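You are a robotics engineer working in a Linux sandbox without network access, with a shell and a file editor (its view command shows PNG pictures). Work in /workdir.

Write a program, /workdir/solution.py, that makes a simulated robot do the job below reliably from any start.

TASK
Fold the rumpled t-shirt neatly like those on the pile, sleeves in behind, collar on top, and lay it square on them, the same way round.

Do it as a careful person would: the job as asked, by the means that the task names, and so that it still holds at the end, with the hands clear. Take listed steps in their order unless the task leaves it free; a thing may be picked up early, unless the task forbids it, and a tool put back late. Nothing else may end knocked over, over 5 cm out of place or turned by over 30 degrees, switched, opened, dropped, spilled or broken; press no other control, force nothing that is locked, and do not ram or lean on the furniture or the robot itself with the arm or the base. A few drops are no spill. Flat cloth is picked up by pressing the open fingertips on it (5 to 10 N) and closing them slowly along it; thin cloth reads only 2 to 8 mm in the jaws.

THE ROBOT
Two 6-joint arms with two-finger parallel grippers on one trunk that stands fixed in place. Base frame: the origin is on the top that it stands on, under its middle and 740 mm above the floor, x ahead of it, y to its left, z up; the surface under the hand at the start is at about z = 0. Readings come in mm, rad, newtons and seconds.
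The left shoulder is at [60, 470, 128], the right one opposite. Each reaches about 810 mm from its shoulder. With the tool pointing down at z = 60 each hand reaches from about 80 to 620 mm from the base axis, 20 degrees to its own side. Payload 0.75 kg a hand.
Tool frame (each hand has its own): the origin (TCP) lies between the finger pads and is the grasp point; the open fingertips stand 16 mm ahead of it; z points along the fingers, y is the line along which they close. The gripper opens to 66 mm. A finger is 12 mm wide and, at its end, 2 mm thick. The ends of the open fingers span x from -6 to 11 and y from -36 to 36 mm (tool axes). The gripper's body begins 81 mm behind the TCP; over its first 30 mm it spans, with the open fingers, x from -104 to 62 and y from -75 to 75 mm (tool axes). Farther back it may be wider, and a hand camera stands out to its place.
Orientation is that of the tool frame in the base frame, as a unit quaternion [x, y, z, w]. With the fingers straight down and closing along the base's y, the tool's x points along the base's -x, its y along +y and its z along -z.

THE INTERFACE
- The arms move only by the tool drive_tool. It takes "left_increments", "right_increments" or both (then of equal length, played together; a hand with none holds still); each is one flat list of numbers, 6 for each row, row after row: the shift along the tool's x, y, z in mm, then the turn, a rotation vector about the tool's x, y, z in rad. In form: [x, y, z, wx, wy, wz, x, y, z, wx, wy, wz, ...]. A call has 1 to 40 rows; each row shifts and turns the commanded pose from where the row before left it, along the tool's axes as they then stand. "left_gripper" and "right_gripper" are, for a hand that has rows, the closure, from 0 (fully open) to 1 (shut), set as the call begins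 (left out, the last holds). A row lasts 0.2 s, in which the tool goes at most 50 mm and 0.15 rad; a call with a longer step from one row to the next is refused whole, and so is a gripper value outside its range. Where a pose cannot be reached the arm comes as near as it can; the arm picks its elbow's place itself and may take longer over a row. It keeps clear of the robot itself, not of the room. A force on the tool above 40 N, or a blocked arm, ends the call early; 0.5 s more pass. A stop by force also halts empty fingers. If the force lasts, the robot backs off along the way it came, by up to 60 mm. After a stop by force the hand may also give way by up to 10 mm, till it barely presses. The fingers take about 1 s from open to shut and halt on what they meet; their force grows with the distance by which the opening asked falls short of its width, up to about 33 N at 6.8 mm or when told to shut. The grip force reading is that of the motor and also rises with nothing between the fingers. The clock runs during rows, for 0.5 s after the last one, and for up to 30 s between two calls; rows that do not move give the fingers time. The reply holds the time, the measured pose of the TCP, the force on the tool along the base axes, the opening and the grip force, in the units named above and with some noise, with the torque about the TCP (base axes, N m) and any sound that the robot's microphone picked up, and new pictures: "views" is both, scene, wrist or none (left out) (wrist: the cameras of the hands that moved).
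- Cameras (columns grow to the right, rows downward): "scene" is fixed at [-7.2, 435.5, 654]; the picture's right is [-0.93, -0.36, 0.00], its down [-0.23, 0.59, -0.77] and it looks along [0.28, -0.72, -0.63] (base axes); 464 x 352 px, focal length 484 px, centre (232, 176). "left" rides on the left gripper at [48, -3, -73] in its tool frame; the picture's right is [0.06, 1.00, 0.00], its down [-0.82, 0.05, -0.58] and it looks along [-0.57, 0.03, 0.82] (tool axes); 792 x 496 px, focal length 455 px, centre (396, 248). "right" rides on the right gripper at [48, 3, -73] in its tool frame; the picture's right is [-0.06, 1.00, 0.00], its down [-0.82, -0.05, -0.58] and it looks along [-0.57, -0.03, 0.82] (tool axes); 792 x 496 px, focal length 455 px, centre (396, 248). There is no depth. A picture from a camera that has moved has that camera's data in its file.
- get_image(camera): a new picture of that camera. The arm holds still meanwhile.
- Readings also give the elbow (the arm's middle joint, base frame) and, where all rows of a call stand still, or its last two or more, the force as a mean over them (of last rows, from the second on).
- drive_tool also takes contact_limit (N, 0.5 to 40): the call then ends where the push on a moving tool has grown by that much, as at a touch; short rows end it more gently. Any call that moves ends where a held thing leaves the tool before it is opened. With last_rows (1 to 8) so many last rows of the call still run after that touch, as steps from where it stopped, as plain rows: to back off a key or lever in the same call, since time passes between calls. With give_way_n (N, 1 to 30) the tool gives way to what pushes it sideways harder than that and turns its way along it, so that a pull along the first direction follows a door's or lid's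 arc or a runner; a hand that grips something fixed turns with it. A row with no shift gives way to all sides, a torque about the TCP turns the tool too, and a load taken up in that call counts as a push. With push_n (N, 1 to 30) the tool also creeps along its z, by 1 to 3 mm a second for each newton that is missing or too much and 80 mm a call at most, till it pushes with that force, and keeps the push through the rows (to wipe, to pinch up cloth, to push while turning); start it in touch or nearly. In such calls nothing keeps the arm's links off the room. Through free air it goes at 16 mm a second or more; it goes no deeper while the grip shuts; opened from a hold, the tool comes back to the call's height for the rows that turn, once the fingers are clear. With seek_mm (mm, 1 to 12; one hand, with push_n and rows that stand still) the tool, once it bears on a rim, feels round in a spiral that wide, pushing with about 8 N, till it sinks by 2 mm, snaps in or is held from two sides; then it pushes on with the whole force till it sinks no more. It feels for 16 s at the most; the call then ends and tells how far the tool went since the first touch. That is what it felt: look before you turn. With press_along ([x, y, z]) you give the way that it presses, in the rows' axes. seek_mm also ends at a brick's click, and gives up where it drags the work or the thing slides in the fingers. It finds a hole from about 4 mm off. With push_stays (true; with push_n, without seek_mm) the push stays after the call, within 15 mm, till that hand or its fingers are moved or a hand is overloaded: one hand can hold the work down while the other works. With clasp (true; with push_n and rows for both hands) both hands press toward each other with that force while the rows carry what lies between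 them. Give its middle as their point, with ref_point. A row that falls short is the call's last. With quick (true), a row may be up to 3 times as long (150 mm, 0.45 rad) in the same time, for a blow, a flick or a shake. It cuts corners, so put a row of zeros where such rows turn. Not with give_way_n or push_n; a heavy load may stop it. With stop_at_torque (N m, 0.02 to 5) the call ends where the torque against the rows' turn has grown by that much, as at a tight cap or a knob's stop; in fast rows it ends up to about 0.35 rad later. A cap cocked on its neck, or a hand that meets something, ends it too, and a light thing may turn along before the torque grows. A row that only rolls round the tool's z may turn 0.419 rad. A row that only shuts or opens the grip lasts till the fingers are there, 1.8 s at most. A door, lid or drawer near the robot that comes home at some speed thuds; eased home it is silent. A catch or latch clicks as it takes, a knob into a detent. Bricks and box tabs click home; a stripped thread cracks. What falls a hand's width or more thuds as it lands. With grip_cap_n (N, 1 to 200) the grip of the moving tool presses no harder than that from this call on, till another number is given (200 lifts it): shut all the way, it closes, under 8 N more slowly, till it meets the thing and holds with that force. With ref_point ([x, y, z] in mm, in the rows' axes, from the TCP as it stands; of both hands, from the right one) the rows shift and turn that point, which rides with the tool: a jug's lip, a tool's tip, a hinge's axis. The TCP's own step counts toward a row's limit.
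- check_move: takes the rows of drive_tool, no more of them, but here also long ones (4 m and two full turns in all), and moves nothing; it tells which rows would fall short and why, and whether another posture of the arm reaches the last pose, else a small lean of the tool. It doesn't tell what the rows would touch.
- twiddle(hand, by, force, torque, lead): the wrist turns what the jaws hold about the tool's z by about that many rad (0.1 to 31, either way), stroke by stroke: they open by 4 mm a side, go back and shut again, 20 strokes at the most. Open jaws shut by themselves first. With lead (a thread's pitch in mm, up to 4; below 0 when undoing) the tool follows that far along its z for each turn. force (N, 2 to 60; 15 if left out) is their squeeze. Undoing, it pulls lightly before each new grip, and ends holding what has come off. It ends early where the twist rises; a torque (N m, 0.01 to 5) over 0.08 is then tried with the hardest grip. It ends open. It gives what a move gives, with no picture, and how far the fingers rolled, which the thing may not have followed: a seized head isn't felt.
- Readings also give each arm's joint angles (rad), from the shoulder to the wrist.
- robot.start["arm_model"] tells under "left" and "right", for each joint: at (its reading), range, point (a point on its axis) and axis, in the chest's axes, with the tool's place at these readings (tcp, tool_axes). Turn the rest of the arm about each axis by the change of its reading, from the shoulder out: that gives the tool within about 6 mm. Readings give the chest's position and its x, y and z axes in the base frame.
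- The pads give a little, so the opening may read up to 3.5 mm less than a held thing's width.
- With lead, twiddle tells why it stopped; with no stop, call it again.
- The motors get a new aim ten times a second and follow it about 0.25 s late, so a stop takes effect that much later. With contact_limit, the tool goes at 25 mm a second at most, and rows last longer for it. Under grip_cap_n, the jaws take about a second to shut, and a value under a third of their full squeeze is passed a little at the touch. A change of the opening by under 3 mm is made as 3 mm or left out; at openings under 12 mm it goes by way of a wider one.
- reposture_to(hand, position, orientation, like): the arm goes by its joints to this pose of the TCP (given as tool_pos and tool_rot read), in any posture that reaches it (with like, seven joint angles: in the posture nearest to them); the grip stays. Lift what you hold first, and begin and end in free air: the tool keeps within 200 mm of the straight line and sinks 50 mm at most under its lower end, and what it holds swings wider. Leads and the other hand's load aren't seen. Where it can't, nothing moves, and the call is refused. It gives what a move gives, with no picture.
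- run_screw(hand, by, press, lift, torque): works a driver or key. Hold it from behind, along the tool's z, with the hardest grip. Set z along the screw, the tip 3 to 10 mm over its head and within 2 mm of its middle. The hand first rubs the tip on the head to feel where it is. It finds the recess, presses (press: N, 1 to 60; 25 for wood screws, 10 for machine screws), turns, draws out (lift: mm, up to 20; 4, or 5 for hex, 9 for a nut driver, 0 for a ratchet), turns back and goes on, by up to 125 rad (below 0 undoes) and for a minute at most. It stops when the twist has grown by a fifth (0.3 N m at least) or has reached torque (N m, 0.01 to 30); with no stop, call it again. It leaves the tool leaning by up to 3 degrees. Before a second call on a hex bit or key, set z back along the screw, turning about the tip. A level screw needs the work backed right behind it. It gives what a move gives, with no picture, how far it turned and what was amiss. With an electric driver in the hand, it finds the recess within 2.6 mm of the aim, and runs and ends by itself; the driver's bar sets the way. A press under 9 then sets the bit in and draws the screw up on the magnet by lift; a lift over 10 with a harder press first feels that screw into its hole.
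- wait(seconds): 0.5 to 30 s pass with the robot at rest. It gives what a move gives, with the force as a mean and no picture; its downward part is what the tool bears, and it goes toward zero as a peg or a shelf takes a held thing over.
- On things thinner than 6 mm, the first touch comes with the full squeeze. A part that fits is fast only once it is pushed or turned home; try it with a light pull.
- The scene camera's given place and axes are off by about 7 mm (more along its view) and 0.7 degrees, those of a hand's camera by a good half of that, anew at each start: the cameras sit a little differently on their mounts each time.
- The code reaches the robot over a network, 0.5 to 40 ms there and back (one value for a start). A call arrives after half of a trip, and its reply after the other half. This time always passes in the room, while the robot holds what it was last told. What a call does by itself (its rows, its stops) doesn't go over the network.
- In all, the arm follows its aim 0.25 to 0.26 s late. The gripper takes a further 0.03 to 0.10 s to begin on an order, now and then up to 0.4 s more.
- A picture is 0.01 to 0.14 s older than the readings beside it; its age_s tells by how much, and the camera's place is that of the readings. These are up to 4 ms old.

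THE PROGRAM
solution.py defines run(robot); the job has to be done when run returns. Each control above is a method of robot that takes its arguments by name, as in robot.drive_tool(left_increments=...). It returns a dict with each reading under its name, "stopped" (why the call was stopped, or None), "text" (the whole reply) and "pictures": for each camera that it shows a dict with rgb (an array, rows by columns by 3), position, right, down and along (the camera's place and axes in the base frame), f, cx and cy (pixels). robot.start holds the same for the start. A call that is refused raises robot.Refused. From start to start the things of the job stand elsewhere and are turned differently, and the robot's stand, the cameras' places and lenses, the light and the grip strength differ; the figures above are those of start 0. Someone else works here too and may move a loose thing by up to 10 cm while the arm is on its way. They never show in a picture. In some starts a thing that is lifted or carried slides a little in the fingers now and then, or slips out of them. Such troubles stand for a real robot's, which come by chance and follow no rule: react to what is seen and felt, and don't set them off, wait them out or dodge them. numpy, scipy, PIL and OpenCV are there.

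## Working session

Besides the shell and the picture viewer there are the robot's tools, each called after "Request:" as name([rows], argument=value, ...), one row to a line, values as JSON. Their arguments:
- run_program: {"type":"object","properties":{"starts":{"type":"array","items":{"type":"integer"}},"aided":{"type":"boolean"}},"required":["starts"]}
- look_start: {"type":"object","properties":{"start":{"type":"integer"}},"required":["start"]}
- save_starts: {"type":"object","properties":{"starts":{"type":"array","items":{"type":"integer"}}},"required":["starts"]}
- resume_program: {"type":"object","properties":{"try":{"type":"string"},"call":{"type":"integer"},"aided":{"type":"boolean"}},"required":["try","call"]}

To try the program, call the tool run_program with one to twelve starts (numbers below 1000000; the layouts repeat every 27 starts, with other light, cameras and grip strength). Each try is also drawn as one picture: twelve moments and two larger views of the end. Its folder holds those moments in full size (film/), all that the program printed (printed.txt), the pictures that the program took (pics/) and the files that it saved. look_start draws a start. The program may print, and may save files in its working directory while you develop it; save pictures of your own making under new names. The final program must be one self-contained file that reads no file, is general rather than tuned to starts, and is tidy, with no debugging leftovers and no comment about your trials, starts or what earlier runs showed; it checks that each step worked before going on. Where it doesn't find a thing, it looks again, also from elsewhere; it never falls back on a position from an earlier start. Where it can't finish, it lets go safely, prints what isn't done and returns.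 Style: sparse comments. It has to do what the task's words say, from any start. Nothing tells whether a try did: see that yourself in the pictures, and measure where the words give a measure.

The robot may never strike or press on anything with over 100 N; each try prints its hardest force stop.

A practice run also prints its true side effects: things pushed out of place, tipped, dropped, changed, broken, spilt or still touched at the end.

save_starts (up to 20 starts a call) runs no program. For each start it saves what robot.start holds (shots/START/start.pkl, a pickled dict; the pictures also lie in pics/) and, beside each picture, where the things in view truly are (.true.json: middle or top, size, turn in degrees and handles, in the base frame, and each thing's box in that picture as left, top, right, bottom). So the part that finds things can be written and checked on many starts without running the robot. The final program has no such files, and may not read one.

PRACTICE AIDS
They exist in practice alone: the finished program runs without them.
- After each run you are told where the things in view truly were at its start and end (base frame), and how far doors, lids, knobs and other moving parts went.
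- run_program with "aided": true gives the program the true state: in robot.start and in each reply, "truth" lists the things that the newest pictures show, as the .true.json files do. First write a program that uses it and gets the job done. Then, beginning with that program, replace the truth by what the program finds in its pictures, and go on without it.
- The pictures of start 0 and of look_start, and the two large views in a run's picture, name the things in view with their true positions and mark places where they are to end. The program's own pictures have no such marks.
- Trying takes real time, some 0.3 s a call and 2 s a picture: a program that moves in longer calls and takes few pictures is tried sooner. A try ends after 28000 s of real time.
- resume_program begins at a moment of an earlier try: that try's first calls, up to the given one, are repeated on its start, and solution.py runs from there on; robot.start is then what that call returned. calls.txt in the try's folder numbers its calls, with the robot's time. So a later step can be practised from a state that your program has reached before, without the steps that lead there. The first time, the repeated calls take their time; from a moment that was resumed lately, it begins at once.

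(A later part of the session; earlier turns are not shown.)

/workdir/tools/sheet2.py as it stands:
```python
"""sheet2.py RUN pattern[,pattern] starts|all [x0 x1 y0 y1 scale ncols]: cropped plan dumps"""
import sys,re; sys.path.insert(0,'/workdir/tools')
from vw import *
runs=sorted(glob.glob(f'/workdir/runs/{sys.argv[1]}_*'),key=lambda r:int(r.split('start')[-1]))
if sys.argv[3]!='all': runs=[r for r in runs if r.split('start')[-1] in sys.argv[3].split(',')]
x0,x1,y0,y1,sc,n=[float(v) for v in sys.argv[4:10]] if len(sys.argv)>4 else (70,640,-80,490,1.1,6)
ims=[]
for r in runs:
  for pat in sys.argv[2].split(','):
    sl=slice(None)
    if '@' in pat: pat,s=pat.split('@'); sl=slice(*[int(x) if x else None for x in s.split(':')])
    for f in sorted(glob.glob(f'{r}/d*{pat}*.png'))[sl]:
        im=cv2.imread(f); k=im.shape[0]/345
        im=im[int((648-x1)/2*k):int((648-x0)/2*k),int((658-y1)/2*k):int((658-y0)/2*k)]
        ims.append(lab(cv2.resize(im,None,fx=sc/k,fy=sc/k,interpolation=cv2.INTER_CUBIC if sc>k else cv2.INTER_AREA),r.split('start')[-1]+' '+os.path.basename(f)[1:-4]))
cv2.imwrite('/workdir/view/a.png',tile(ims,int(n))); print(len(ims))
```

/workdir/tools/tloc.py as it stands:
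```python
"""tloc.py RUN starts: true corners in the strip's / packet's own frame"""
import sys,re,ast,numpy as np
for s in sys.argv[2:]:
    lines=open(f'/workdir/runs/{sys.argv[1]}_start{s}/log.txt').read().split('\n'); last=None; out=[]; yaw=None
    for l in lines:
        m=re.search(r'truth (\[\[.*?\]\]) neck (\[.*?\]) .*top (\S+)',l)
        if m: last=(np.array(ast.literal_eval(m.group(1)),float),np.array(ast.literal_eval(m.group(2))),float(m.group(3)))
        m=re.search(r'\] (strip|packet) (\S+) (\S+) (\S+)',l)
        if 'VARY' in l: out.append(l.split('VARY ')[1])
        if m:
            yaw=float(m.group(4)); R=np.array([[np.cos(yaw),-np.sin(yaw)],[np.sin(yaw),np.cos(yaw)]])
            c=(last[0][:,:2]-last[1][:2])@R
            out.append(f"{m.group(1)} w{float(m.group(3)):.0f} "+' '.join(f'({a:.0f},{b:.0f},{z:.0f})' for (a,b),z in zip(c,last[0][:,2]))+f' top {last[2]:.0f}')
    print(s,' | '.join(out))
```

View /workdir/view/a1.png

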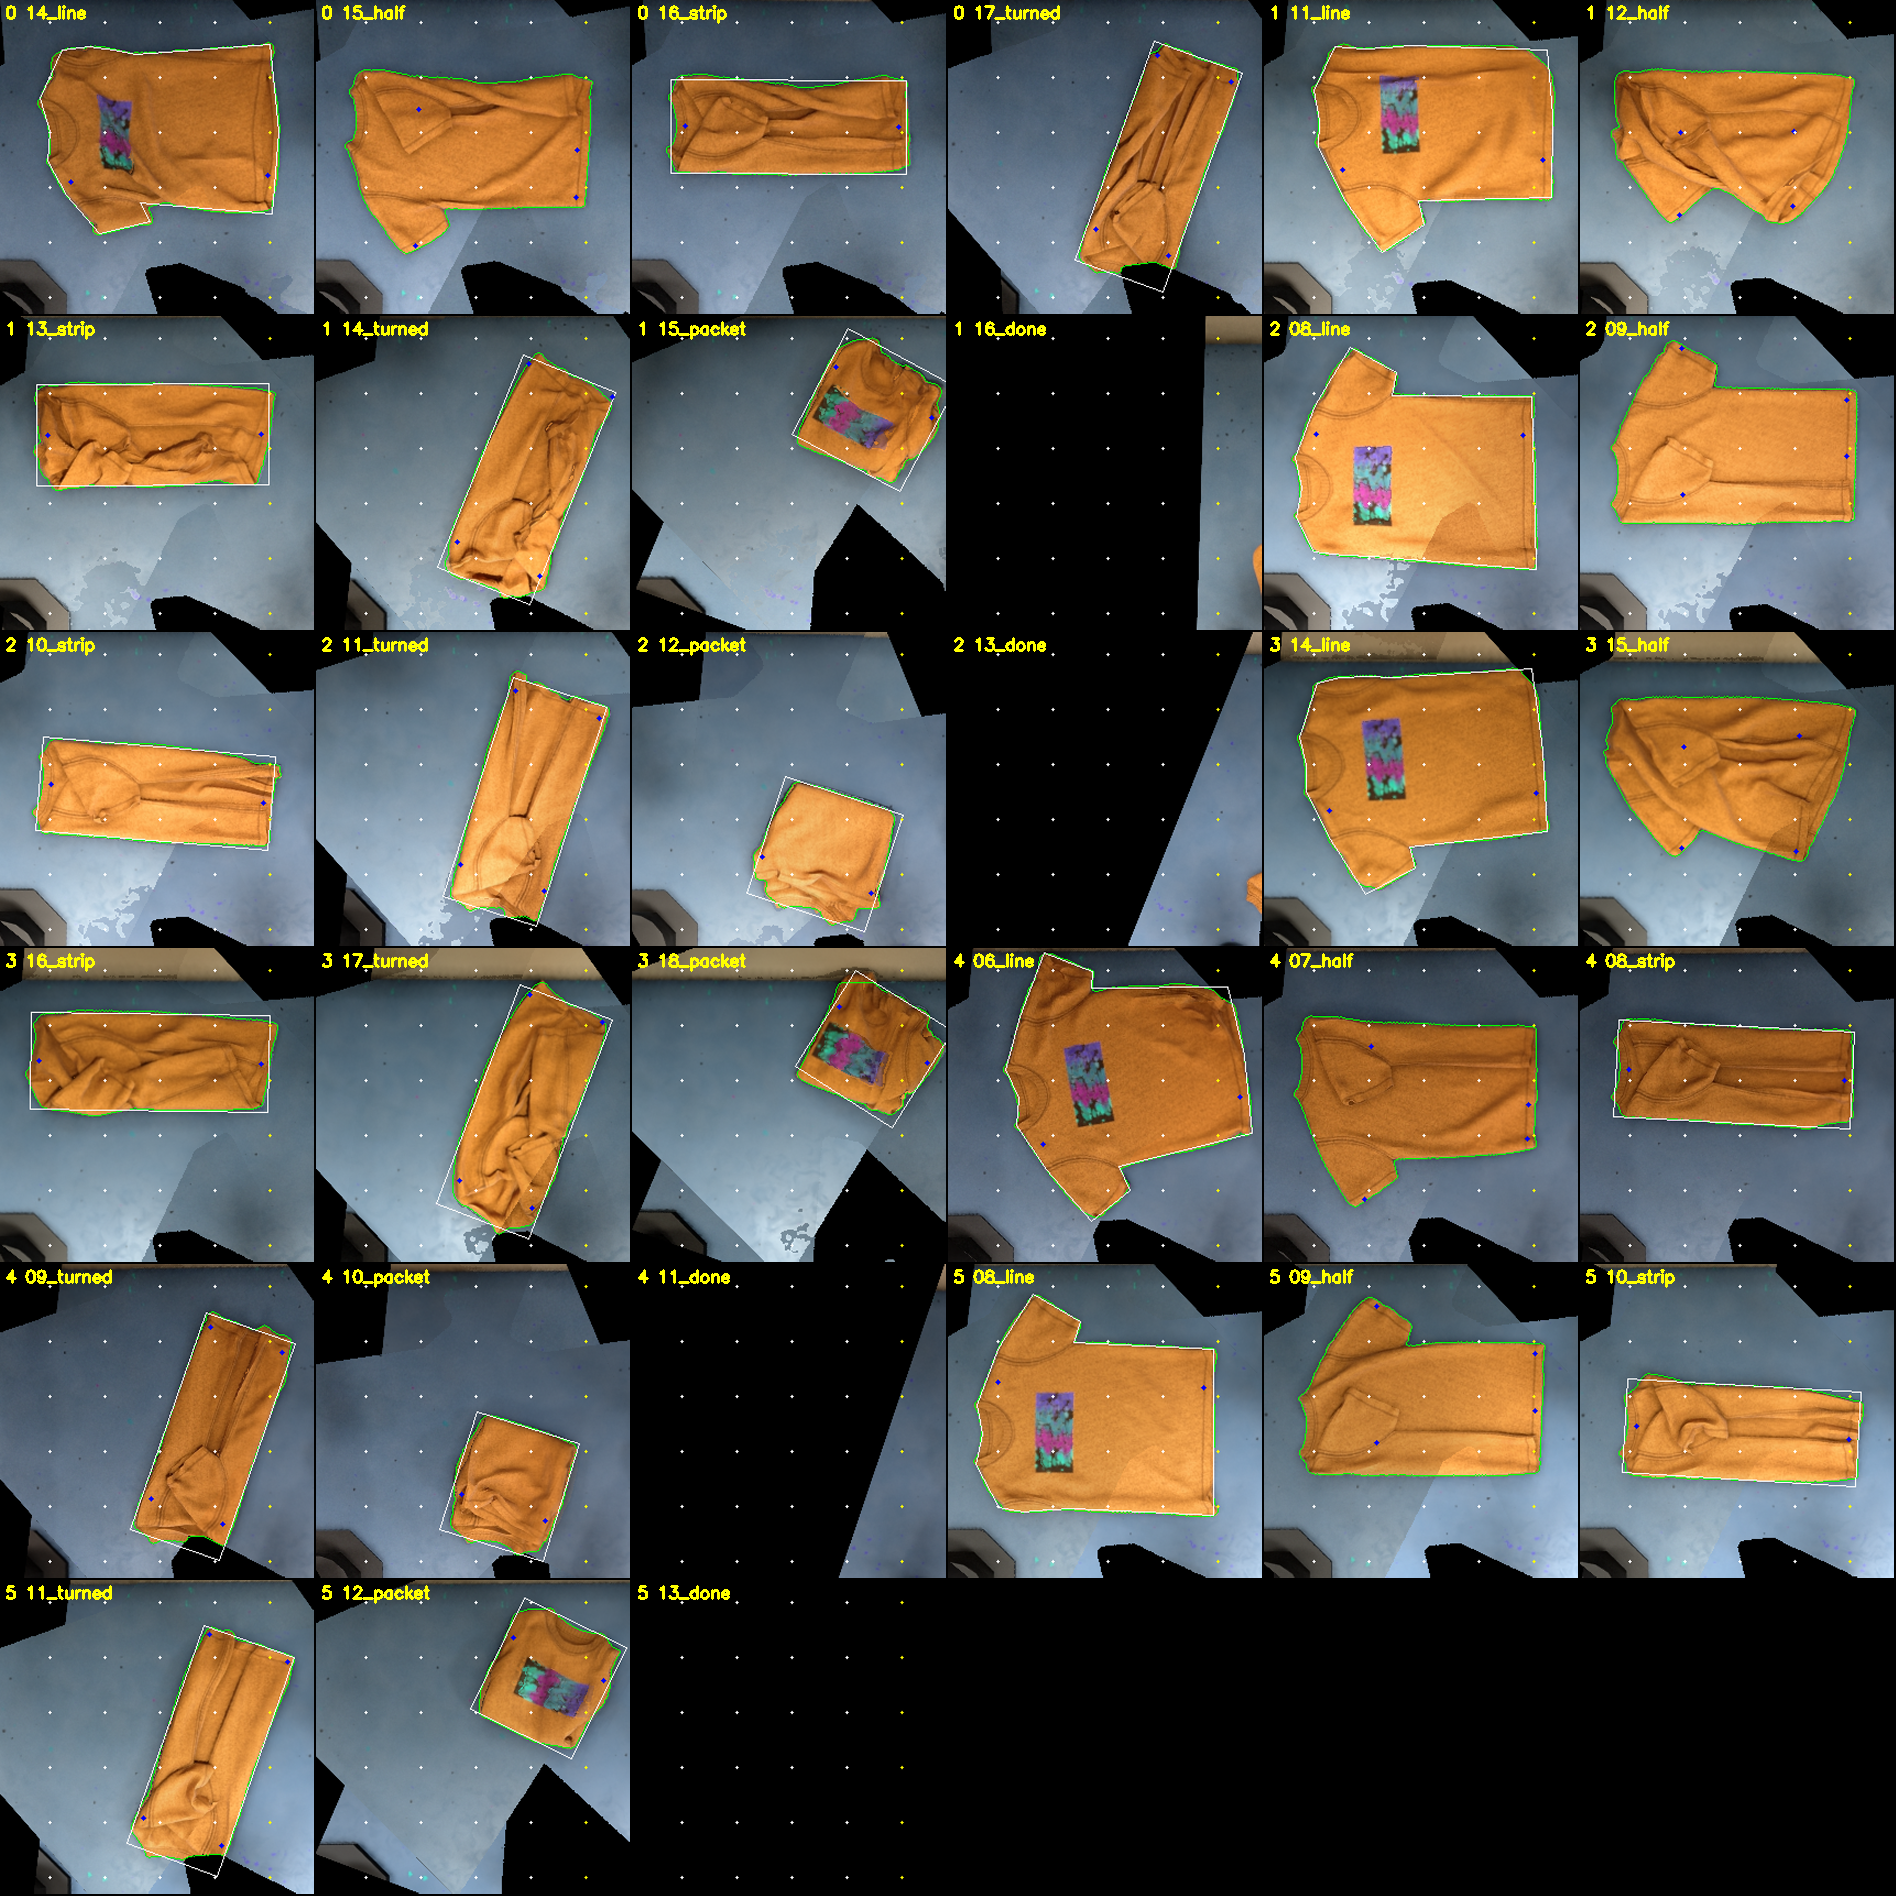

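View /workdir/view/a.png

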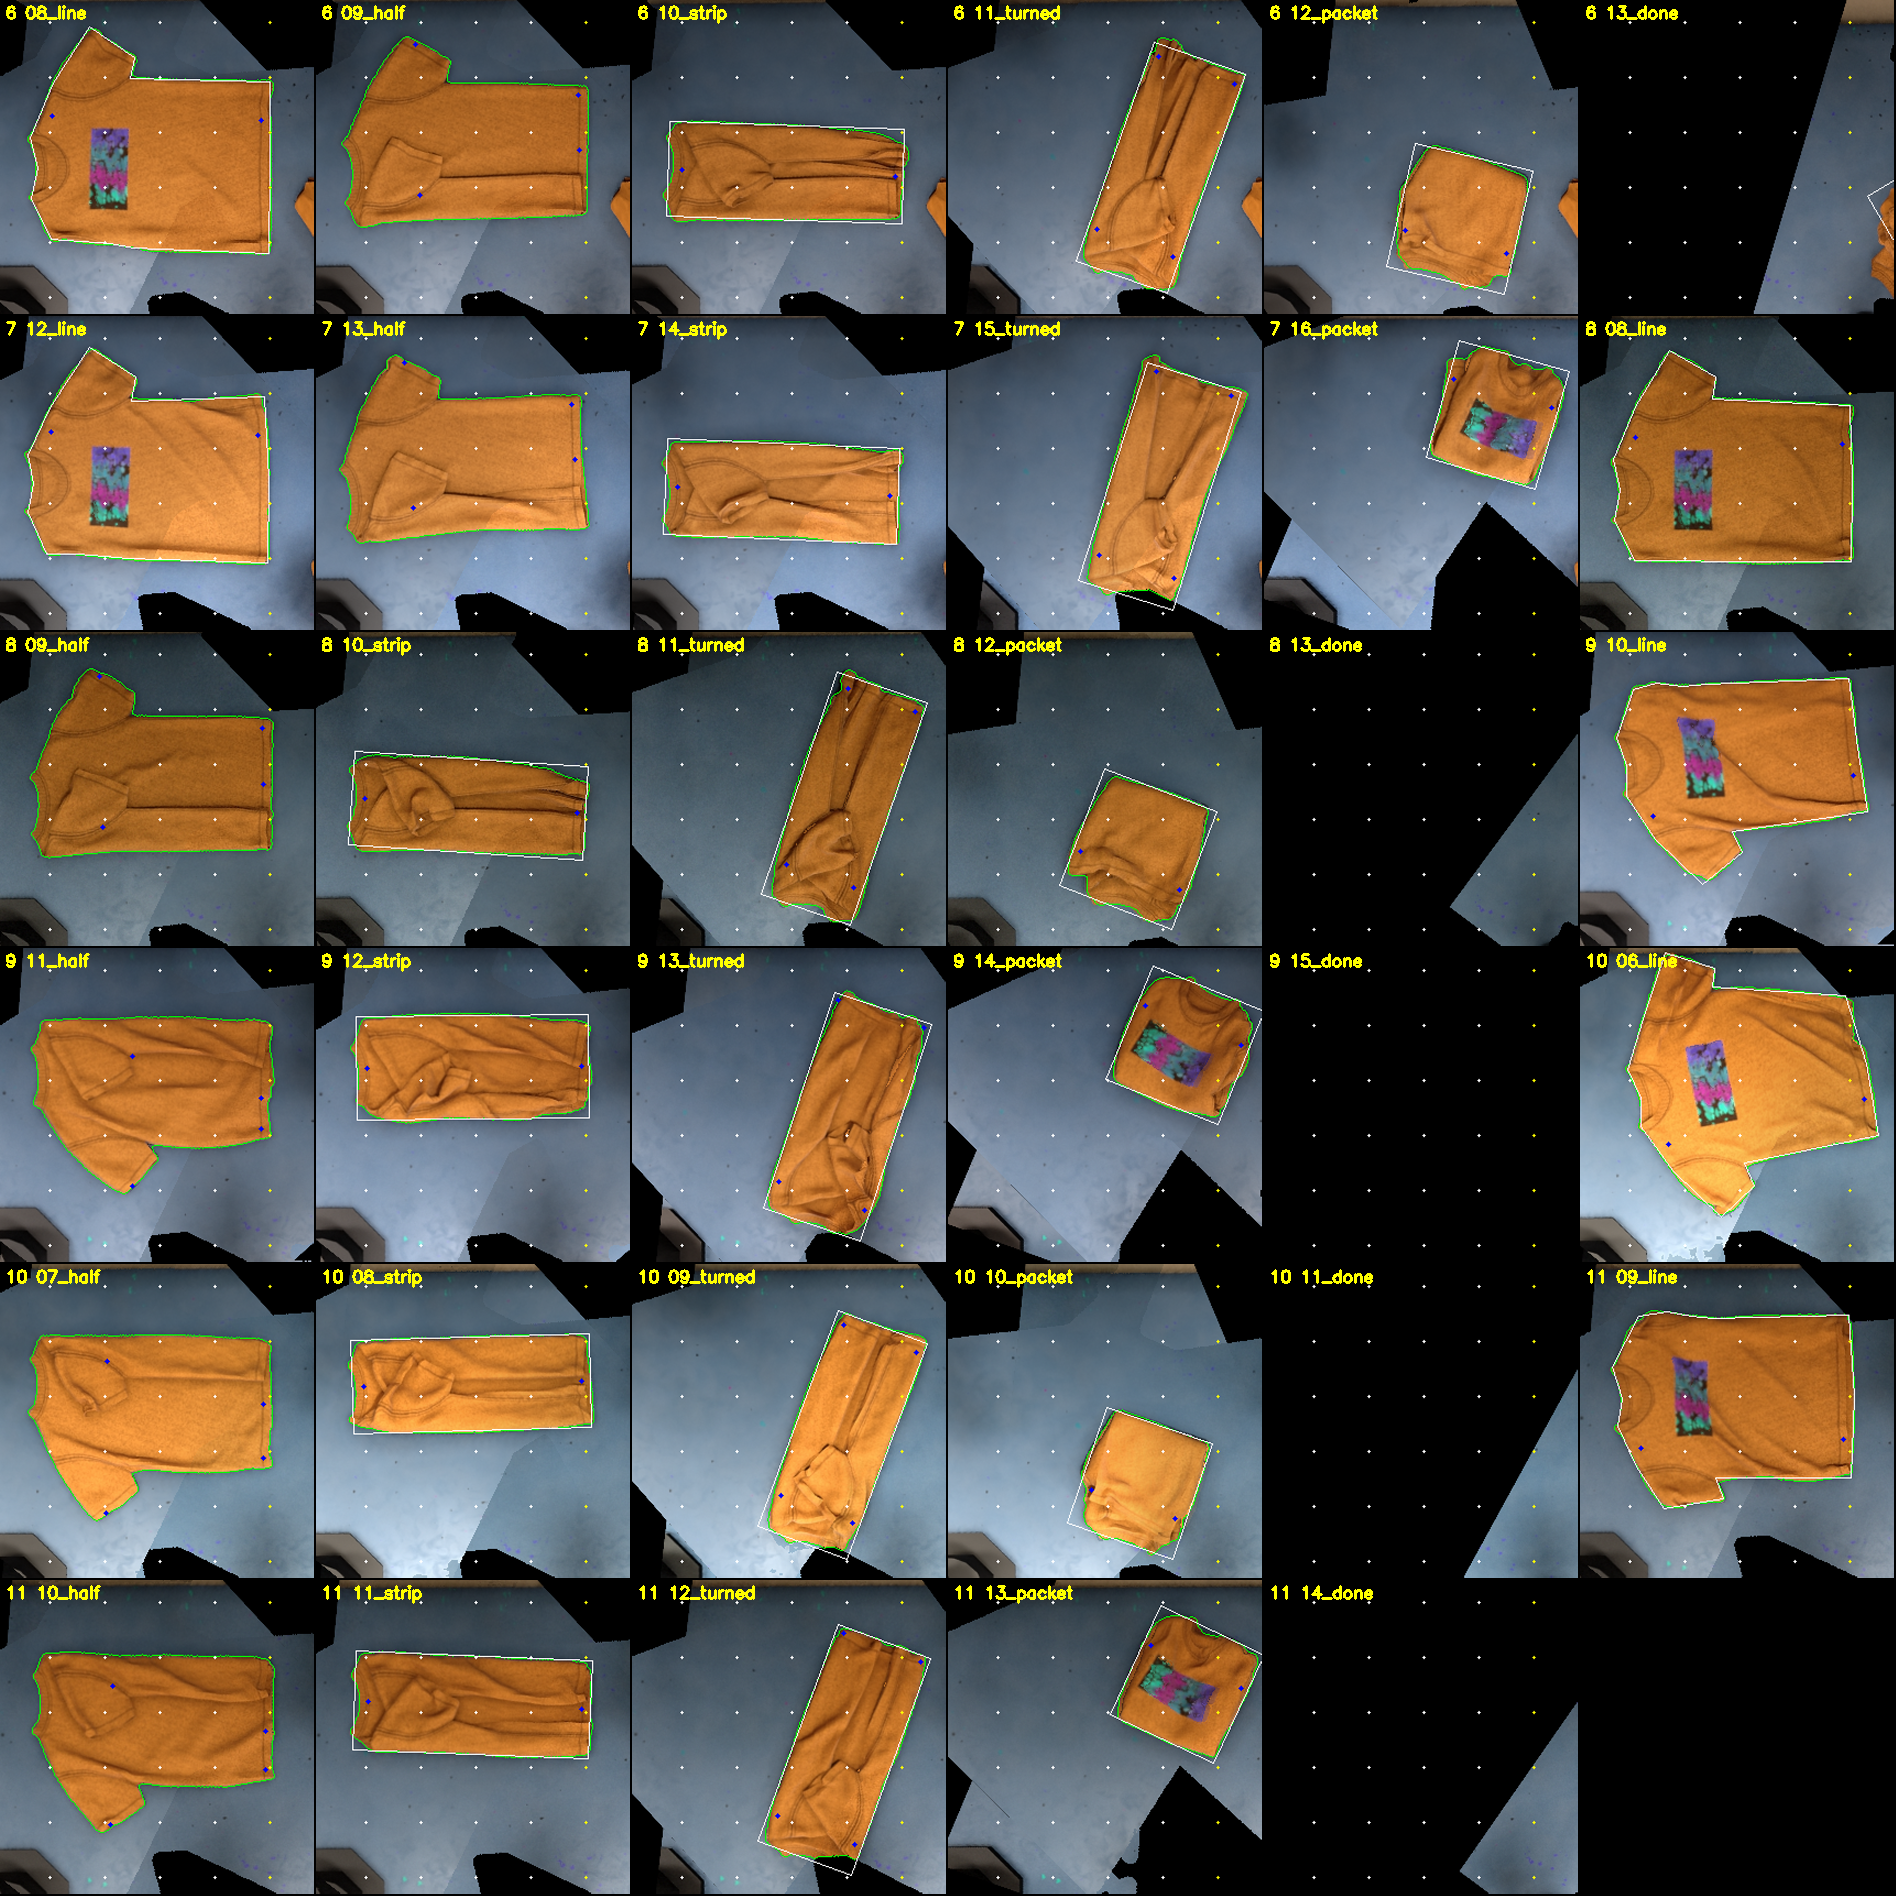

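```bash
cd /workdir && python3 tools/sheet2.py 022 done all 0 460 -500 20 1.6 5; python3 tools/tloc.py 022 0 1 2 3 4 5 6 7 8 9 10 11; for s in 1 2 4 5 6 8 9 10 11; do echo == $s; grep -A30 '\] packet' runs/022_start$s/log.txt | grep -v truth | cut -c1-150 | grep -E 'packet|#' | sed -n '1p;6,12p'; done
```

```text
9
0 strip w169 (-403,-34,6) (-408,33,9) (-84,-50,28) (-87,44,5) top 36 | first hem | lean 0.25 | strip w170 (-390,-31,11) (-407,27,9) (-84,-60,27) (-94,32,5) top 35
1 strip w184 (-403,19,4) (-366,61,11) (-98,35,36) (-79,63,20) top 44 | first collar | lean 0.25 | strip w182 (-396,2,11) (-369,42,14) (-95,14,31) (-76,44,17) top 42 | packet w222 (-15,-10,5) (-44,-56,10) (-28,-118,4) (-141,18,13) top 62
2 strip w172 (-423,-61,24) (-409,8,10) (-94,-41,14) (-99,54,23) top 29 | first hem | lean 0.55 | strip w178 (-409,-98,25) (-397,15,26) (-76,-50,13) (-92,42,22) top 27 | packet w225 (-22,-108,2) (-38,88,13) (-80,-47,12) (-97,48,20) top 46
3 strip w176 (-424,19,5) (-378,26,12) (-125,16,33) (-117,77,13) top 44 | first collar | lean 0.55 | strip w180 (-413,5,12) (-380,11,9) (-124,-7,34) (-120,53,13) top 44 | packet w209 (5,-21,10) (-27,-34,6) (-1,-114,8) (-115,-32,20) top 53
4 strip w176 (-411,-22,16) (-416,42,18) (-99,-56,23) (-77,61,12) top 28 | first hem | lean 0.25 | strip w172 (-394,-14,25) (-407,29,18) (-92,-60,22) (-70,56,11) top 26 | packet w196 (-30,-81,14) (-28,64,22) (-94,-58,21) (-68,58,10) top 57
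5 strip w171 (-424,-42,25) (-412,10,16) (-70,-57,12) (-108,31,30) top 36 | first collar | lean 0.25 | strip w175 (-416,-41,24) (-409,11,23) (-63,-62,10) (-110,23,30) top 36 | packet w206 (-46,35,21) (-43,-13,18) (-133,-9,5) (-116,54,13) top 54
6 strip w173 (-425,-32,22) (-407,20,17) (-67,-47,14) (-100,62,18) top 30 | first hem | lean 0.55 | strip w176 (-427,-56,19) (-406,23,17) (-60,-54,11) (-103,50,18) top 26 | packet w220 (-44,-74,16) (-25,88,11) (-72,-45,9) (-102,66,16) top 52
7 strip w172 (-420,-73,24) (-412,27,10) (-82,-68,12) (-99,49,25) top 33 | first collar | lean 0.55 | strip w179 (-419,-84,20) (-403,37,12) (-76,-72,11) (-97,45,24) top 33 | packet w207 (-20,112,8) (-35,-24,11) (-151,-5,9) (-128,88,9) top 45
8 strip w170 (-424,-43,22) (-414,11,18) (-69,-57,12) (-115,45,28) top 48 | first hem | lean 0.25 | strip w172 (-421,-77,15) (-404,16,20) (-61,-60,11) (-113,40,26) top 36 | packet w219 (-16,-119,7) (-38,71,10) (-61,-60,8) (-116,37,22) top 42
9 strip w189 (-412,-42,7) (-401,63,13) (-160,-5,19) (-83,36,10) top 41 | first collar | lean 0.25 | strip w186 (-405,-46,11) (-393,60,12) (-151,-7,19) (-73,32,9) top 40 | packet w218 (-42,42,9) (-50,-65,9) (-169,-63,18) (-139,60,9) top 57
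10 strip w171 (-416,-14,6) (-421,19,9) (-107,-60,24) (-92,35,17) top 49 | first hem | lean 0.55 | strip w173 (-402,-22,14) (-401,15,29) (-96,-73,22) (-92,24,16) top 50 | packet w203 (-67,-57,12) (-34,75,18) (-100,-70,21) (-90,30,14) top 56
11 strip w178 (-416,-22,8) (-420,44,13) (-103,-47,17) (-82,50,16) top 29 | first collar | lean 0.55 | strip w180 (-408,-24,13) (-411,35,14) (-100,-52,17) (-80,47,14) top 28 | packet w208 (-26,34,9) (-17,-23,12) (-102,-56,17) (-140,42,9) top 40
== 1
[245] packet 217.18 222.47 -0.49 lean 0.25
[257]   #103 n2 L[553, 115, 19] w2.2 Fz10.3 R[455, -54, 22] w6.3 Fz8.4  
[260]   #104 n10 L[480, 168, 200] w2.2 Fz2.8 R[371, -23, 201] w5.9 Fz-5.6  
[266]   #105 n29 L[192, -85, 80] w2.2 Fz0.9 R[248, -291, 89] w5.9 Fz0.4  
[268]   #106 n1 L[194, -85, 79] w40.3 Fz0.5 R[249, -290, 88] w40.0 Fz0.0  
[269]   #107 n3 L[187, -54, 174] w40.3 Fz-4.7 R[254, -320, 184] w40.0 Fz-5.9  
[273] !!#108 n20 L[153, 138, 442] w65.9 Fz5.5 R[149, -253, 464] w65.9 Fz-6.7  {'left hand ou': "row 17 (row 17: the arm would meet the robot's body; s
== 2
[206] packet 224.09 225.26 2.82 lean 0.55
[214]   #88 n3 L[233, 254, 39] w47.8 Fz4.7 R[160, 48, 32] w48.4 Fz10.5  
[215]   #89 n3 L[233, 252, 35] w47.8 Fz3.9 R[160, 49, 32] w48.1 Fz9.6  
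[221]   #90 n2 L[231, 242, 23] w3.5 Fz10.9 R[161, 62, 21] w3.5 Fz9.7  
[224]   #91 n12 L[312, 239, 237] w3.5 Fz-2.9 R[239, 28, 211] w3.5 Fz-4.6  
[230]   #92 n31 L[238, -83, 76] w3.5 Fz2.7 R[322, -294, 82] w3.5 Fz0.6  
[232]   #93 n1 L[238, -82, 74] w40.6 Fz2.8 R[324, -293, 81] w40.6 Fz1.5  
[233]   #94 n3 L[236, -46, 150] w40.6 Fz-3.4 R[337, -320, 176] w40.6 Fz-5.0  
== 4
[176] packet 224.66 195.58 2.84 lean 0.25
[186]   #78 n3 L[228, 215, 30] w48.0 Fz5.4 R[174, 64, 17] w48.8 Fz9.2  
[187]   #79 n3 L[228, 214, 27] w48.4 Fz17.3 R[174, 64, 17] w48.8 Fz8.6  
[189]   #80 n2 L[227, 210, 26] w7.4 Fz9.5 R[173, 68, 17] w6.2 Fz7.3  
[192]   #81 n13 L[309, 199, 244] w6.0 Fz-5.0 R[254, 38, 208] w5.9 Fz-4.6  
[199]   #82 n32 L[219, -130, 69] w6.6 Fz2.6 R[266, -300, 78] w5.9 Fz-0.5  
[200]   #83 n1 L[219, -126, 64] w39.6 Fz0.1 R[268, -300, 78] w39.8 Fz-0.1  
[201]   #84 n3 L[210, -99, 153] w39.6 Fz-6.2 R[283, -333, 173] w39.8 Fz-5.1  
== 5
[217] packet 224.56 206.44 -0.45 lean 0.25
[227]   #87 n3 L[542, 125, 24] w47.9 Fz14.3 R[461, -40, 23] w48.6 Fz8.8  
[228]   #88 n3 L[542, 125, 24] w47.9 Fz9.3 R[461, -40, 23] w48.6 Fz9.6  
[234]   #89 n2 L[541, 118, 23] w4.6 Fz9.1 R[465, -36, 21] w4.9 Fz9.1  
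[237]   #90 n10 L[469, 166, 216] w4.2 Fz2.3 R[379, -6, 206] w4.2 Fz-4.6  
[243]   #91 n28 L[315, -229, 87] w4.2 Fz1.7 R[313, -429, 87] w4.2 Fz-0.1  
[245]   #92 n1 L[322, -228, 87] w40.3 Fz0.6 R[314, -428, 87] w40.3 Fz-0.1  
[246]   #93 n3 L[315, -193, 159] w40.3 Fz0.4 R[317, -460, 179] w40.3 Fz-5.7  
== 6
[200] packet 230.52 219.76 2.91 lean 0.55
[210]   #86 n3 L[223, 230, 38] w47.5 Fz4.7 R[185, 36, 26] w48.2 Fz8.6  
[211]   #87 n3 L[223, 230, 34] w47.5 Fz3.6 R[186, 36, 26] w48.2 Fz9.4  
[216]   #88 n2 L[224, 224, 25] w2.9 Fz8.1 R[188, 48, 15] w3.2 Fz8.7  
[219]   #89 n12 L[309, 216, 236] w2.9 Fz-4.0 R[268, 19, 212] w3.2 Fz-5.2  
[226]   #90 n32 L[208, -64, 64] w2.9 Fz0.6 R[325, -230, 97] w3.2 Fz0.1  
[227]   #91 n1 L[208, -63, 62] w40.0 Fz-0.8 R[327, -230, 97] w40.0 Fz1.0  
[228]   #92 n3 L[200, -35, 158] w40.0 Fz-4.2 R[339, -260, 188] w40.0 Fz-5.2  
== 8
[204] packet 228.49 219.47 2.77 lean 0.25
[214]   #85 n2 L[249, 248, 21] w3.4 Fz10.9 R[176, 66, 18] w4.9 Fz9.5  
[217]   #86 n13 L[332, 221, 236] w3.2 Fz-4.1 R[257, 31, 213] w4.6 Fz-5.9  
[224]   #87 n30 L[374, -214, 62] w3.2 Fz4.3 R[276, -397, 73] w4.4 Fz0.3  
[225]   #88 n1 L[380, -212, 60] w40.3 Fz4.2 R[277, -398, 73] w40.5 Fz1.0  
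[226]   #89 n3 L[380, -175, 123] w40.3 Fz-3.2 R[264, -427, 168] w40.5 Fz-4.9  
[229]   #90 n10 L[218, 68, 468] w65.9 Fz5.9 R[235, -325, 483] w65.9 Fz-10.0  
== 9
[243] packet 223.1 218.16 -0.39 lean 0.25
[254]   #94 n2 L[538, 135, 16] w2.0 Fz14.3 R[463, -44, 20] w3.3 Fz8.8  
[257]   #95 n10 L[458, 173, 202] w2.0 Fz2.6 R[378, -20, 200] w3.3 Fz-6.3  
[263]   #96 n26 L[188, -152, 80] w2.0 Fz3.5 R[183, -354, 93] w3.3 Fz3.3  
[264]   #97 n1 L[190, -152, 77] w40.3 Fz3.0 R[184, -353, 92] w40.3 Fz4.3  
[265]   #98 n3 L[193, -122, 155] w40.3 Fz-5.3 R[178, -381, 192] w40.3 Fz-5.8  
[270]   #99 n22 L[174, 124, 452] w66.0 Fz6.7 R[384, -430, 394] w66.0 Fz-8.0  
== 10
[176] packet 223.59 202.78 2.81 lean 0.55
[186]   #80 n3 L[240, 229, 44] w48.0 Fz2.5 R[184, 65, 28] w48.4 Fz9.1  
[187]   #81 n3 L[241, 227, 41] w48.0 Fz3.5 R[184, 65, 28] w48.4 Fz9.6  
[193] !!#82 n2 L[242, 222, 32] w3.5 Fz5.3 R[185, 76, 21] w4.7 Fz10.0  {'left hand ou': 'row 2 (row 2: joint 6 at its end (1 is at the shoulder); short
[196]   #83 n12 L[322, 202, 245] w3.5 Fz-5.2 R[265, 40, 204] w4.3 Fz-5.4  
[203]   #84 n32 L[271, -182, 84] w3.5 Fz2.8 R[323, -344, 86] w4.3 Fz0.0  
[204]   #85 n1 L[272, -180, 81] w40.6 Fz0.0 R[325, -344, 85] w40.2 Fz2.0  
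[205]   #86 n3 L[263, -151, 159] w40.6 Fz-5.1 R[336, -376, 179] w40.2 Fz-5.5  
== 11
[205] packet 217.44 207.86 -0.44 lean 0.55
[215]   #88 n2 L[528, 124, 22] w3.0 Fz8.5 R[454, -39, 19] w4.0 Fz9.3  
[217]   #89 n8 L[453, 161, 198] w2.6 Fz-4.8 R[367, -8, 203] w4.0 Fz-6.9  
[223]   #90 n27 L[306, -206, 99] w2.6 Fz-0.3 R[342, -398, 89] w4.0 Fz0.3  
[224]   #91 n1 L[307, -208, 100] w39.9 Fz0.6 R[342, -397, 88] w40.3 Fz-0.2  
[226]   #92 n3 L[300, -178, 171] w39.9 Fz-5.2 R[347, -428, 184] w40.3 Fz-5.0  
[228]   #93 n12 L[212, 50, 470] w65.7 Fz3.8 R[207, -329, 484] w66.0 Fz-6.0  
```

View /workdir/view/a.png

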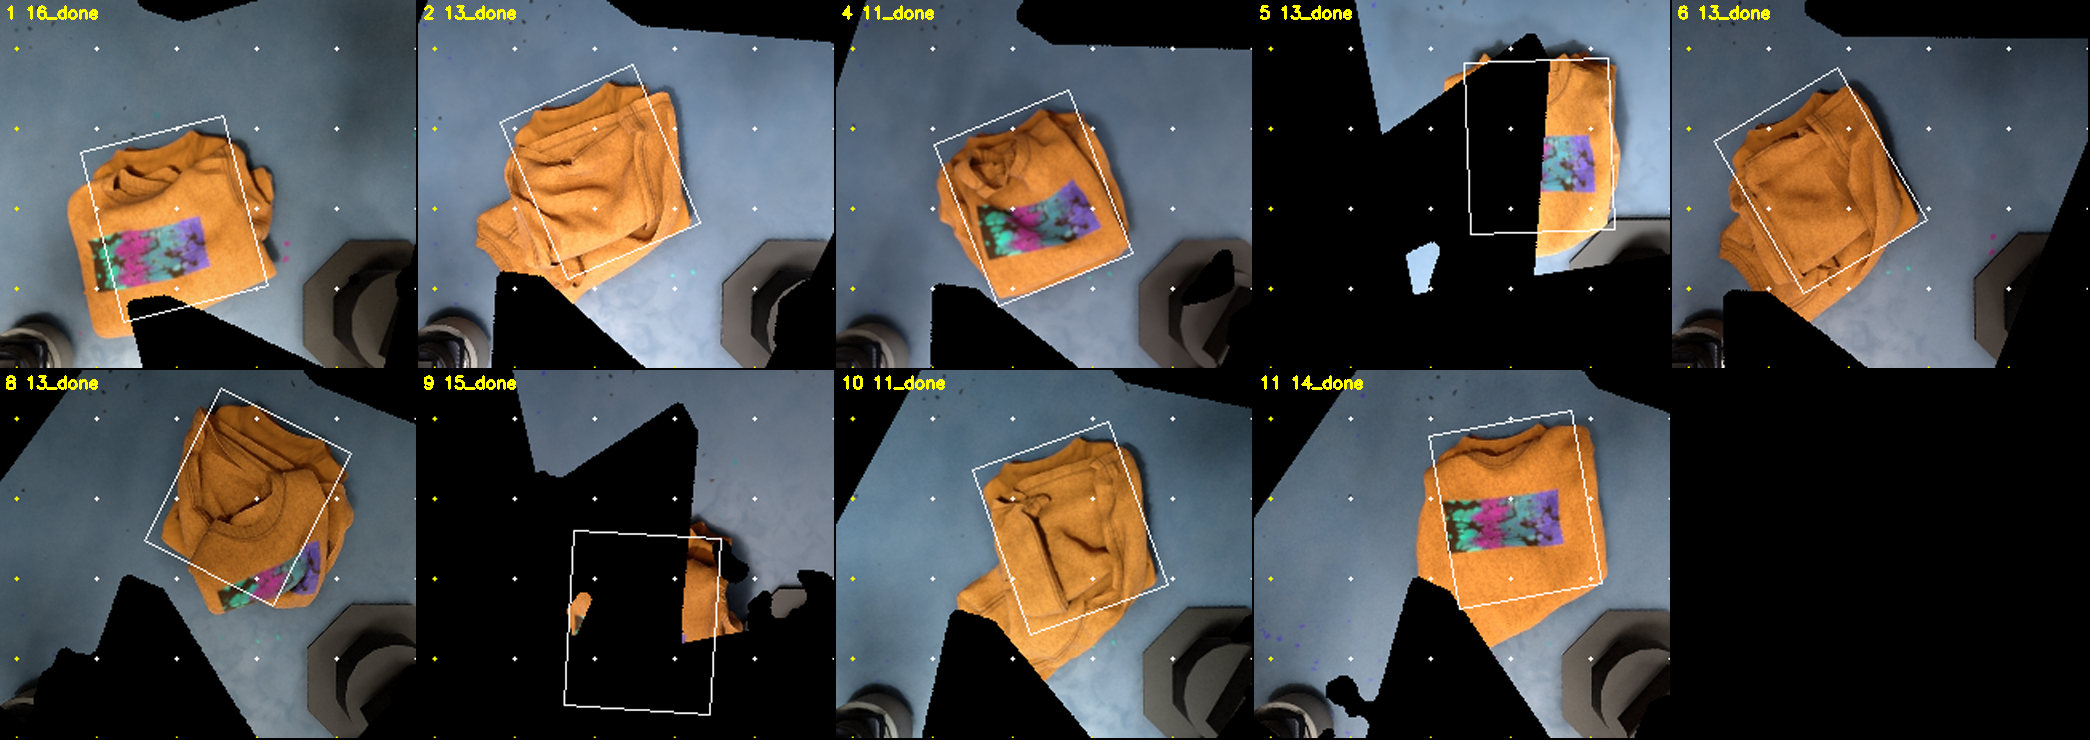

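```bash
cd /workdir && ls runs/022_start11/pics | grep -v json | tail -12; ls runs/022_start11/film; cat tools/pp.py; python3 tools/sheet2.py 022 packet 5,7,9,11 330 630 -110 210 3.0 4
```

```text
070_left.png
070_right.png
082_left.png
082_right.png
094_left.png
094_right.png
104_scene.png
108_left.png
108_right.png
115_scene.png
119_left.png
119_right.png
00_0s.png
01_21s.png
02_36s.png
03_55s.png
04_75s.png
05_95s.png
06_110s.png
07_136s.png
08_162s.png
09_194s.png
10_208s.png
11_228s.png
"""pp.py out scale ncols files...: tile pictures"""
import sys; sys.path.insert(0,'/workdir/tools')
from vw import *
sc=float(sys.argv[1]); n=int(sys.argv[2]); ims=[]
for f in sys.argv[3:]:
    crop=None
    if '@' in f: f,c=f.split('@'); crop=[int(v) for v in c.split(',')]
    im=cv2.imread(f)
    if crop: im=im[crop[1]:crop[3],crop[0]:crop[2]]
    ims.append(lab(cv2.resize(im,None,fx=sc,fy=sc,interpolation=cv2.INTER_CUBIC if sc>1 else cv2.INTER_AREA),f.split('start')[-1].replace('/pics/',' ')[:-4]))
h=max(i.shape[0] for i in ims); w=max(i.shape[1] for i in ims)
ims=[cv2.copyMakeBorder(i,0,h-i.shape[0],0,w-i.shape[1],cv2.BORDER_CONSTANT) for i in ims]
cv2.imwrite('/workdir/view/b.png',tile(ims,n))
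4
```

View /workdir/view/a.png

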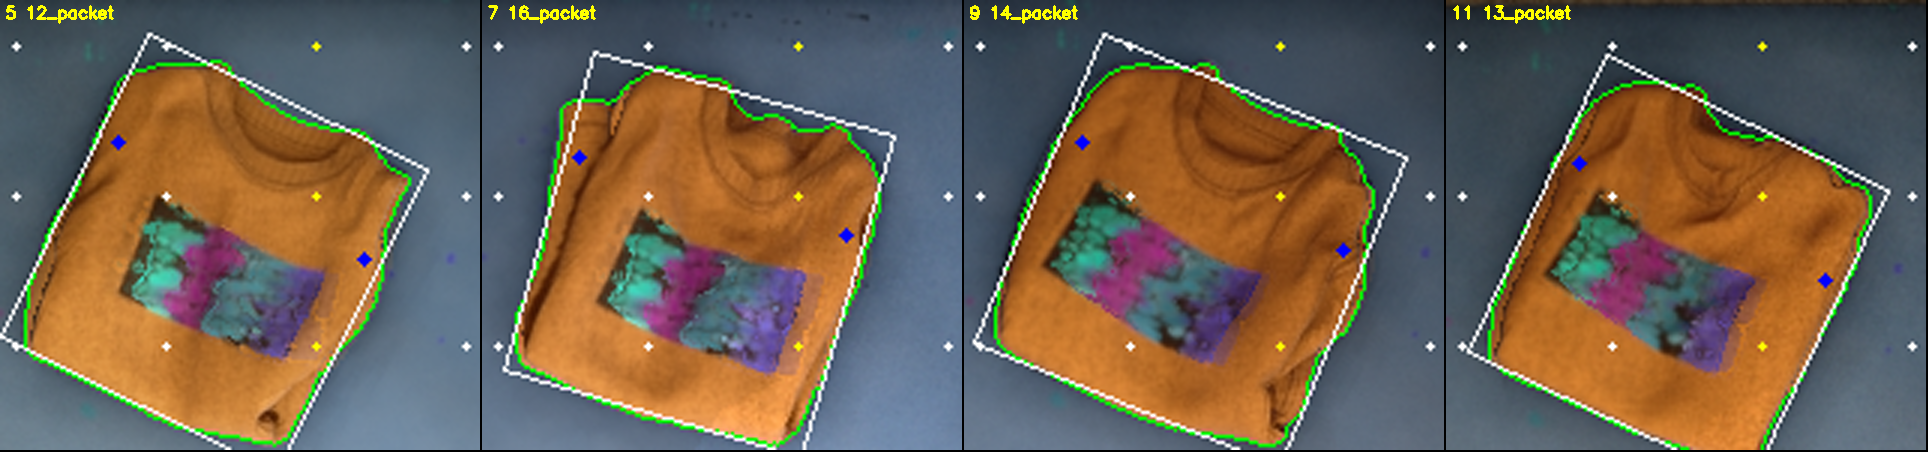

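```bash
cd /workdir && for s in 7 11 5; do echo == $s; grep -A14 'VARY lean' runs/022_start$s/log.txt | cut -c1-330; done; python3 tools/pp.py 1.6 4 $(for s in 5 7 9 11; do ls runs/022_start$s/pics/*scene.png | tail -2; done | sed 's/$/@20,0,330,260/')
```

```text
== 7
[234] VARY lean 0.55
[234] strip 415.22 179.12 2.84 [331.12245703 105.64997458]
[234] steps [206.1, 216.5, 15.5, -0.3, -0.2, -0.5, 163.1, 80.4, 15.5, 2.8, -0.1, 0.6] [401.6, 155.0, 159.6, 1.4, -0.2, -0.7, 358.6, 18.9, 159.6, 1.1, 0.2, 0.7] [539.3, 111.8, 30.0, 2.8, -0.2, -0.8, 496.3, -24.3, 30.0, -0.3, 0.2, 0.7]
[239]   #88 n18 L[213, 218, 109] w42.0 Fz-0.4 R[166, 76, 113] w41.9 Fz3.7  
[239]     truth [[564, 109, 20], [513, -2, 12], [233, 199, 11], [218, 81, 24]] neck [139.0, 153.0, 5.0] open 0.51 top 33.0 {'corners': [[161.0, 235.0, 10.0], [119.0, 83.0, 9.0], [502.0, -54.0, 11.0], [565.0, 132.0, 2.0]]}
[240]   #89 n3 L[217, 221, 53] w42.0 Fz5.4 R[163, 69, 34] w41.9 Fz3.3  
[240]     truth [[564, 109, 20], [513, -2, 12], [233, 199, 11], [218, 81, 24]] neck [139.0, 153.0, 5.0] open 0.51 top 33.0 {'corners': [[161.0, 235.0, 10.0], [119.0, 83.0, 9.0], [502.0, -54.0, 11.0], [565.0, 132.0, 2.0]]}
[242]   #90 n5 L[217, 218, 45] w42.0 Fz5.0 R[164, 71, 26] w42.3 Fz9.9  
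[242]     truth [[564, 109, 20], [513, -2, 12], [233, 199, 11], [218, 81, 24]] neck [139.0, 153.0, 5.0] open 0.51 top 33.0 {'corners': [[161.0, 235.0, 10.0], [119.0, 83.0, 9.0], [502.0, -54.0, 11.0], [565.0, 132.0, 2.0]]}
[242]   #91 n2 L[216, 217, 42] w42.0 Fz4.0 R[164, 71, 26] w42.1 Fz6.2  
[242]     truth [[564, 109, 20], [513, -2, 12], [233, 199, 11], [218, 81, 24]] neck [139.0, 153.0, 5.0] open 0.51 top 33.0 {'corners': [[161.0, 235.0, 10.0], [119.0, 83.0, 9.0], [502.0, -54.0, 11.0], [565.0, 132.0, 2.0]]}
[244]   #92 n3 L[216, 214, 38] w42.0 Fz4.3 R[164, 71, 26] w42.3 Fz10.1  
[244]     truth [[564, 109, 20], [513, -2, 12], [233, 199, 12], [218, 81, 24]] neck [139.0, 153.0, 5.0] open 0.51 top 33.0 {'corners': [[161.0, 235.0, 10.0], [119.0, 83.0, 9.0], [502.0, -54.0, 11.0], [565.0, 132.0, 2.0]]}
[245]   #93 n3 L[215, 211, 34] w42.0 Fz4.7 R[164, 71, 26] w42.1 Fz7.5  
[245]     truth [[564, 109, 20], [513, -2, 12], [233, 199, 12], [218, 81, 24]] neck [139.0, 153.0, 5.0] open 0.5 top 33.0 {'corners': [[163.0, 235.0, 12.0], [119.0, 83.0, 9.0], [502.0, -54.0, 11.0], [565.0, 132.0, 2.0]]}
== 11
[178] VARY lean 0.55
[178] strip 419.48 180.39 2.79 [331.30255094 104.21527195]
[178] steps [211.3, 226.6, 15.5, -0.4, -0.2, -0.5, 159.9, 86.2, 15.5, 2.8, -0.1, 0.6] [406.4, 156.2, 161.2, 1.4, -0.3, -0.7, 355.0, 15.7, 161.2, 1.0, 0.3, 0.7] [543.8, 106.6, 30.0, 2.8, -0.1, -0.7, 492.4, -33.8, 30.0, -0.4, 0.3, 0.7]
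[183]   #72 n18 L[222, 232, 104] w41.9 Fz0.5 R[169, 84, 120] w41.9 Fz3.7  
[183]     truth [[534, 45, 13], [517, -11, 14], [255, 177, 17], [202, 91, 14]] neck [143.0, 163.0, 2.0] open 0.5 top 28.0 {'corners': [[176.0, 244.0, 16.0], [115.0, 127.0, 4.0], [505.0, -44.0, 2.0], [561.0, 109.0, 3.0]]}
[184]   #73 n3 L[224, 236, 45] w41.9 Fz3.9 R[166, 77, 39] w41.9 Fz4.1  
[184]     truth [[534, 45, 13], [517, -11, 14], [255, 177, 17], [202, 91, 14]] neck [143.0, 163.0, 2.0] open 0.5 top 28.0 {'corners': [[176.0, 244.0, 16.0], [115.0, 127.0, 4.0], [505.0, -44.0, 2.0], [561.0, 109.0, 3.0]]}
[185]   #74 n5 L[224, 233, 38] w41.9 Fz5.1 R[166, 81, 28] w42.2 Fz8.4  
[185]     truth [[534, 45, 13], [517, -11, 14], [255, 177, 17], [202, 91, 14]] neck [143.0, 163.0, 2.0] open 0.5 top 28.0 {'corners': [[176.0, 244.0, 16.0], [115.0, 127.0, 4.0], [505.0, -44.0, 2.0], [561.0, 109.0, 3.0]]}
[186]   #75 n2 L[224, 231, 35] w41.9 Fz5.0 R[166, 81, 28] w42.2 Fz7.9  
[186]     truth [[534, 45, 13], [517, -11, 14], [255, 177, 17], [202, 91, 14]] neck [143.0, 163.0, 2.0] open 0.5 top 28.0 {'corners': [[176.0, 244.0, 16.0], [115.0, 127.0, 4.0], [505.0, -44.0, 2.0], [561.0, 109.0, 3.0]]}
[187]   #76 n3 L[223, 229, 30] w41.9 Fz3.2 R[166, 82, 28] w42.2 Fz7.2  
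[187]     truth [[534, 45, 13], [517, -11, 14], [255, 177, 17], [202, 91, 14]] neck [143.0, 163.0, 2.0] open 0.5 top 28.0 {'corners': [[176.0, 244.0, 16.0], [115.0, 127.0, 4.0], [505.0, -44.0, 2.0], [561.0, 109.0, 3.0]]}
[188]   #77 n3 L[223, 226, 26] w41.9 Fz4.0 R[166, 82, 28] w42.2 Fz9.5  
[188]     truth [[534, 45, 13], [517, -11, 14], [255, 177, 17], [202, 91, 14]] neck [143.0, 163.0, 2.0] open 0.5 top 28.0 {'corners': [[177.0, 244.0, 15.0], [115.0, 127.0, 4.0], [505.0, -44.0, 2.0], [561.0, 109.0, 3.0]]}
== 5
[194] VARY lean 0.25
[194] strip 420.66 175.29 2.8 [330.23861522 107.97591752]
[194] steps [208.9, 230.8, 9.4, -0.3, -0.1, -0.2, 158.6, 88.3, 9.4, 2.8, -0.2, 0.3] [404.5, 159.8, 161.7, 1.4, -0.2, -0.7, 354.2, 17.3, 161.7, 1.1, 0.2, 0.7] [542.2, 109.6, 30.0, 2.8, -0.2, -0.7, 491.9, -32.8, 30.0, -0.3, 0.2, 0.7]
[198]   #71 n18 L[214, 225, 105] w42.2 Fz1.5 R[167, 89, 112] w41.4 Fz2.0  
[198]     truth [[542, 69, 24], [518, 23, 23], [216, 207, 10], [232, 111, 30]] neck [136.0, 170.0, 2.0] open 0.49 top 36.0 {'corners': [[177.0, 243.0, 10.0], [118.0, 90.0, 15.0], [497.0, -45.0, 19.0], [558.0, 110.0, 2.0]]}
[199]   #72 n3 L[218, 226, 47] w42.2 Fz3.5 R[162, 78, 33] w41.4 Fz3.7  
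[199]     truth [[542, 69, 24], [518, 23, 23], [216, 207, 10], [232, 111, 30]] neck [136.0, 170.0, 2.0] open 0.49 top 36.0 {'corners': [[177.0, 243.0, 10.0], [118.0, 90.0, 15.0], [497.0, -45.0, 19.0], [558.0, 110.0, 2.0]]}
[201]   #73 n5 L[217, 224, 38] w42.2 Fz4.1 R[162, 79, 25] w42.6 Fz11.1  
[201]     truth [[542, 69, 24], [518, 23, 23], [216, 207, 10], [232, 111, 30]] neck [136.0, 170.0, 2.0] open 0.49 top 36.0 {'corners': [[177.0, 243.0, 10.0], [118.0, 90.0, 15.0], [497.0, -45.0, 19.0], [558.0, 110.0, 2.0]]}
[202]   #74 n2 L[217, 223, 34] w42.2 Fz4.7 R[162, 79, 25] w42.2 Fz9.7  
[202]     truth [[542, 69, 24], [518, 23, 23], [216, 207, 9], [232, 111, 30]] neck [136.0, 170.0, 2.0] open 0.49 top 36.0 {'corners': [[177.0, 242.0, 11.0], [118.0, 90.0, 15.0], [497.0, -45.0, 19.0], [558.0, 110.0, 2.0]]}
[203]   #75 n3 L[217, 221, 28] w42.2 Fz5.0 R[162, 79, 25] w42.6 Fz9.6  
[203]     truth [[542, 69, 24], [518, 23, 23], [216, 207, 8], [232, 111, 30]] neck [136.0, 169.0, 2.0] open 0.48 top 36.0 {'corners': [[168.0, 239.0, 8.0], [118.0, 90.0, 15.0], [497.0, -45.0, 19.0], [558.0, 110.0, 2.0]]}
[204]   #76 n3 L[217, 219, 24] w42.2 Fz8.5 R[162, 80, 25] w42.2 Fz6.7  
[204]     truth [[542, 69, 24], [518, 23, 23], [216, 207, 6], [232, 111, 30]] neck [136.0, 169.0, 2.0] open 0.48 top 35.0 {'corners': [[138.0, 224.0, 2.0], [118.0, 90.0, 15.0], [497.0, -45.0, 19.0], [558.0, 110.0, 2.0]]}
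```

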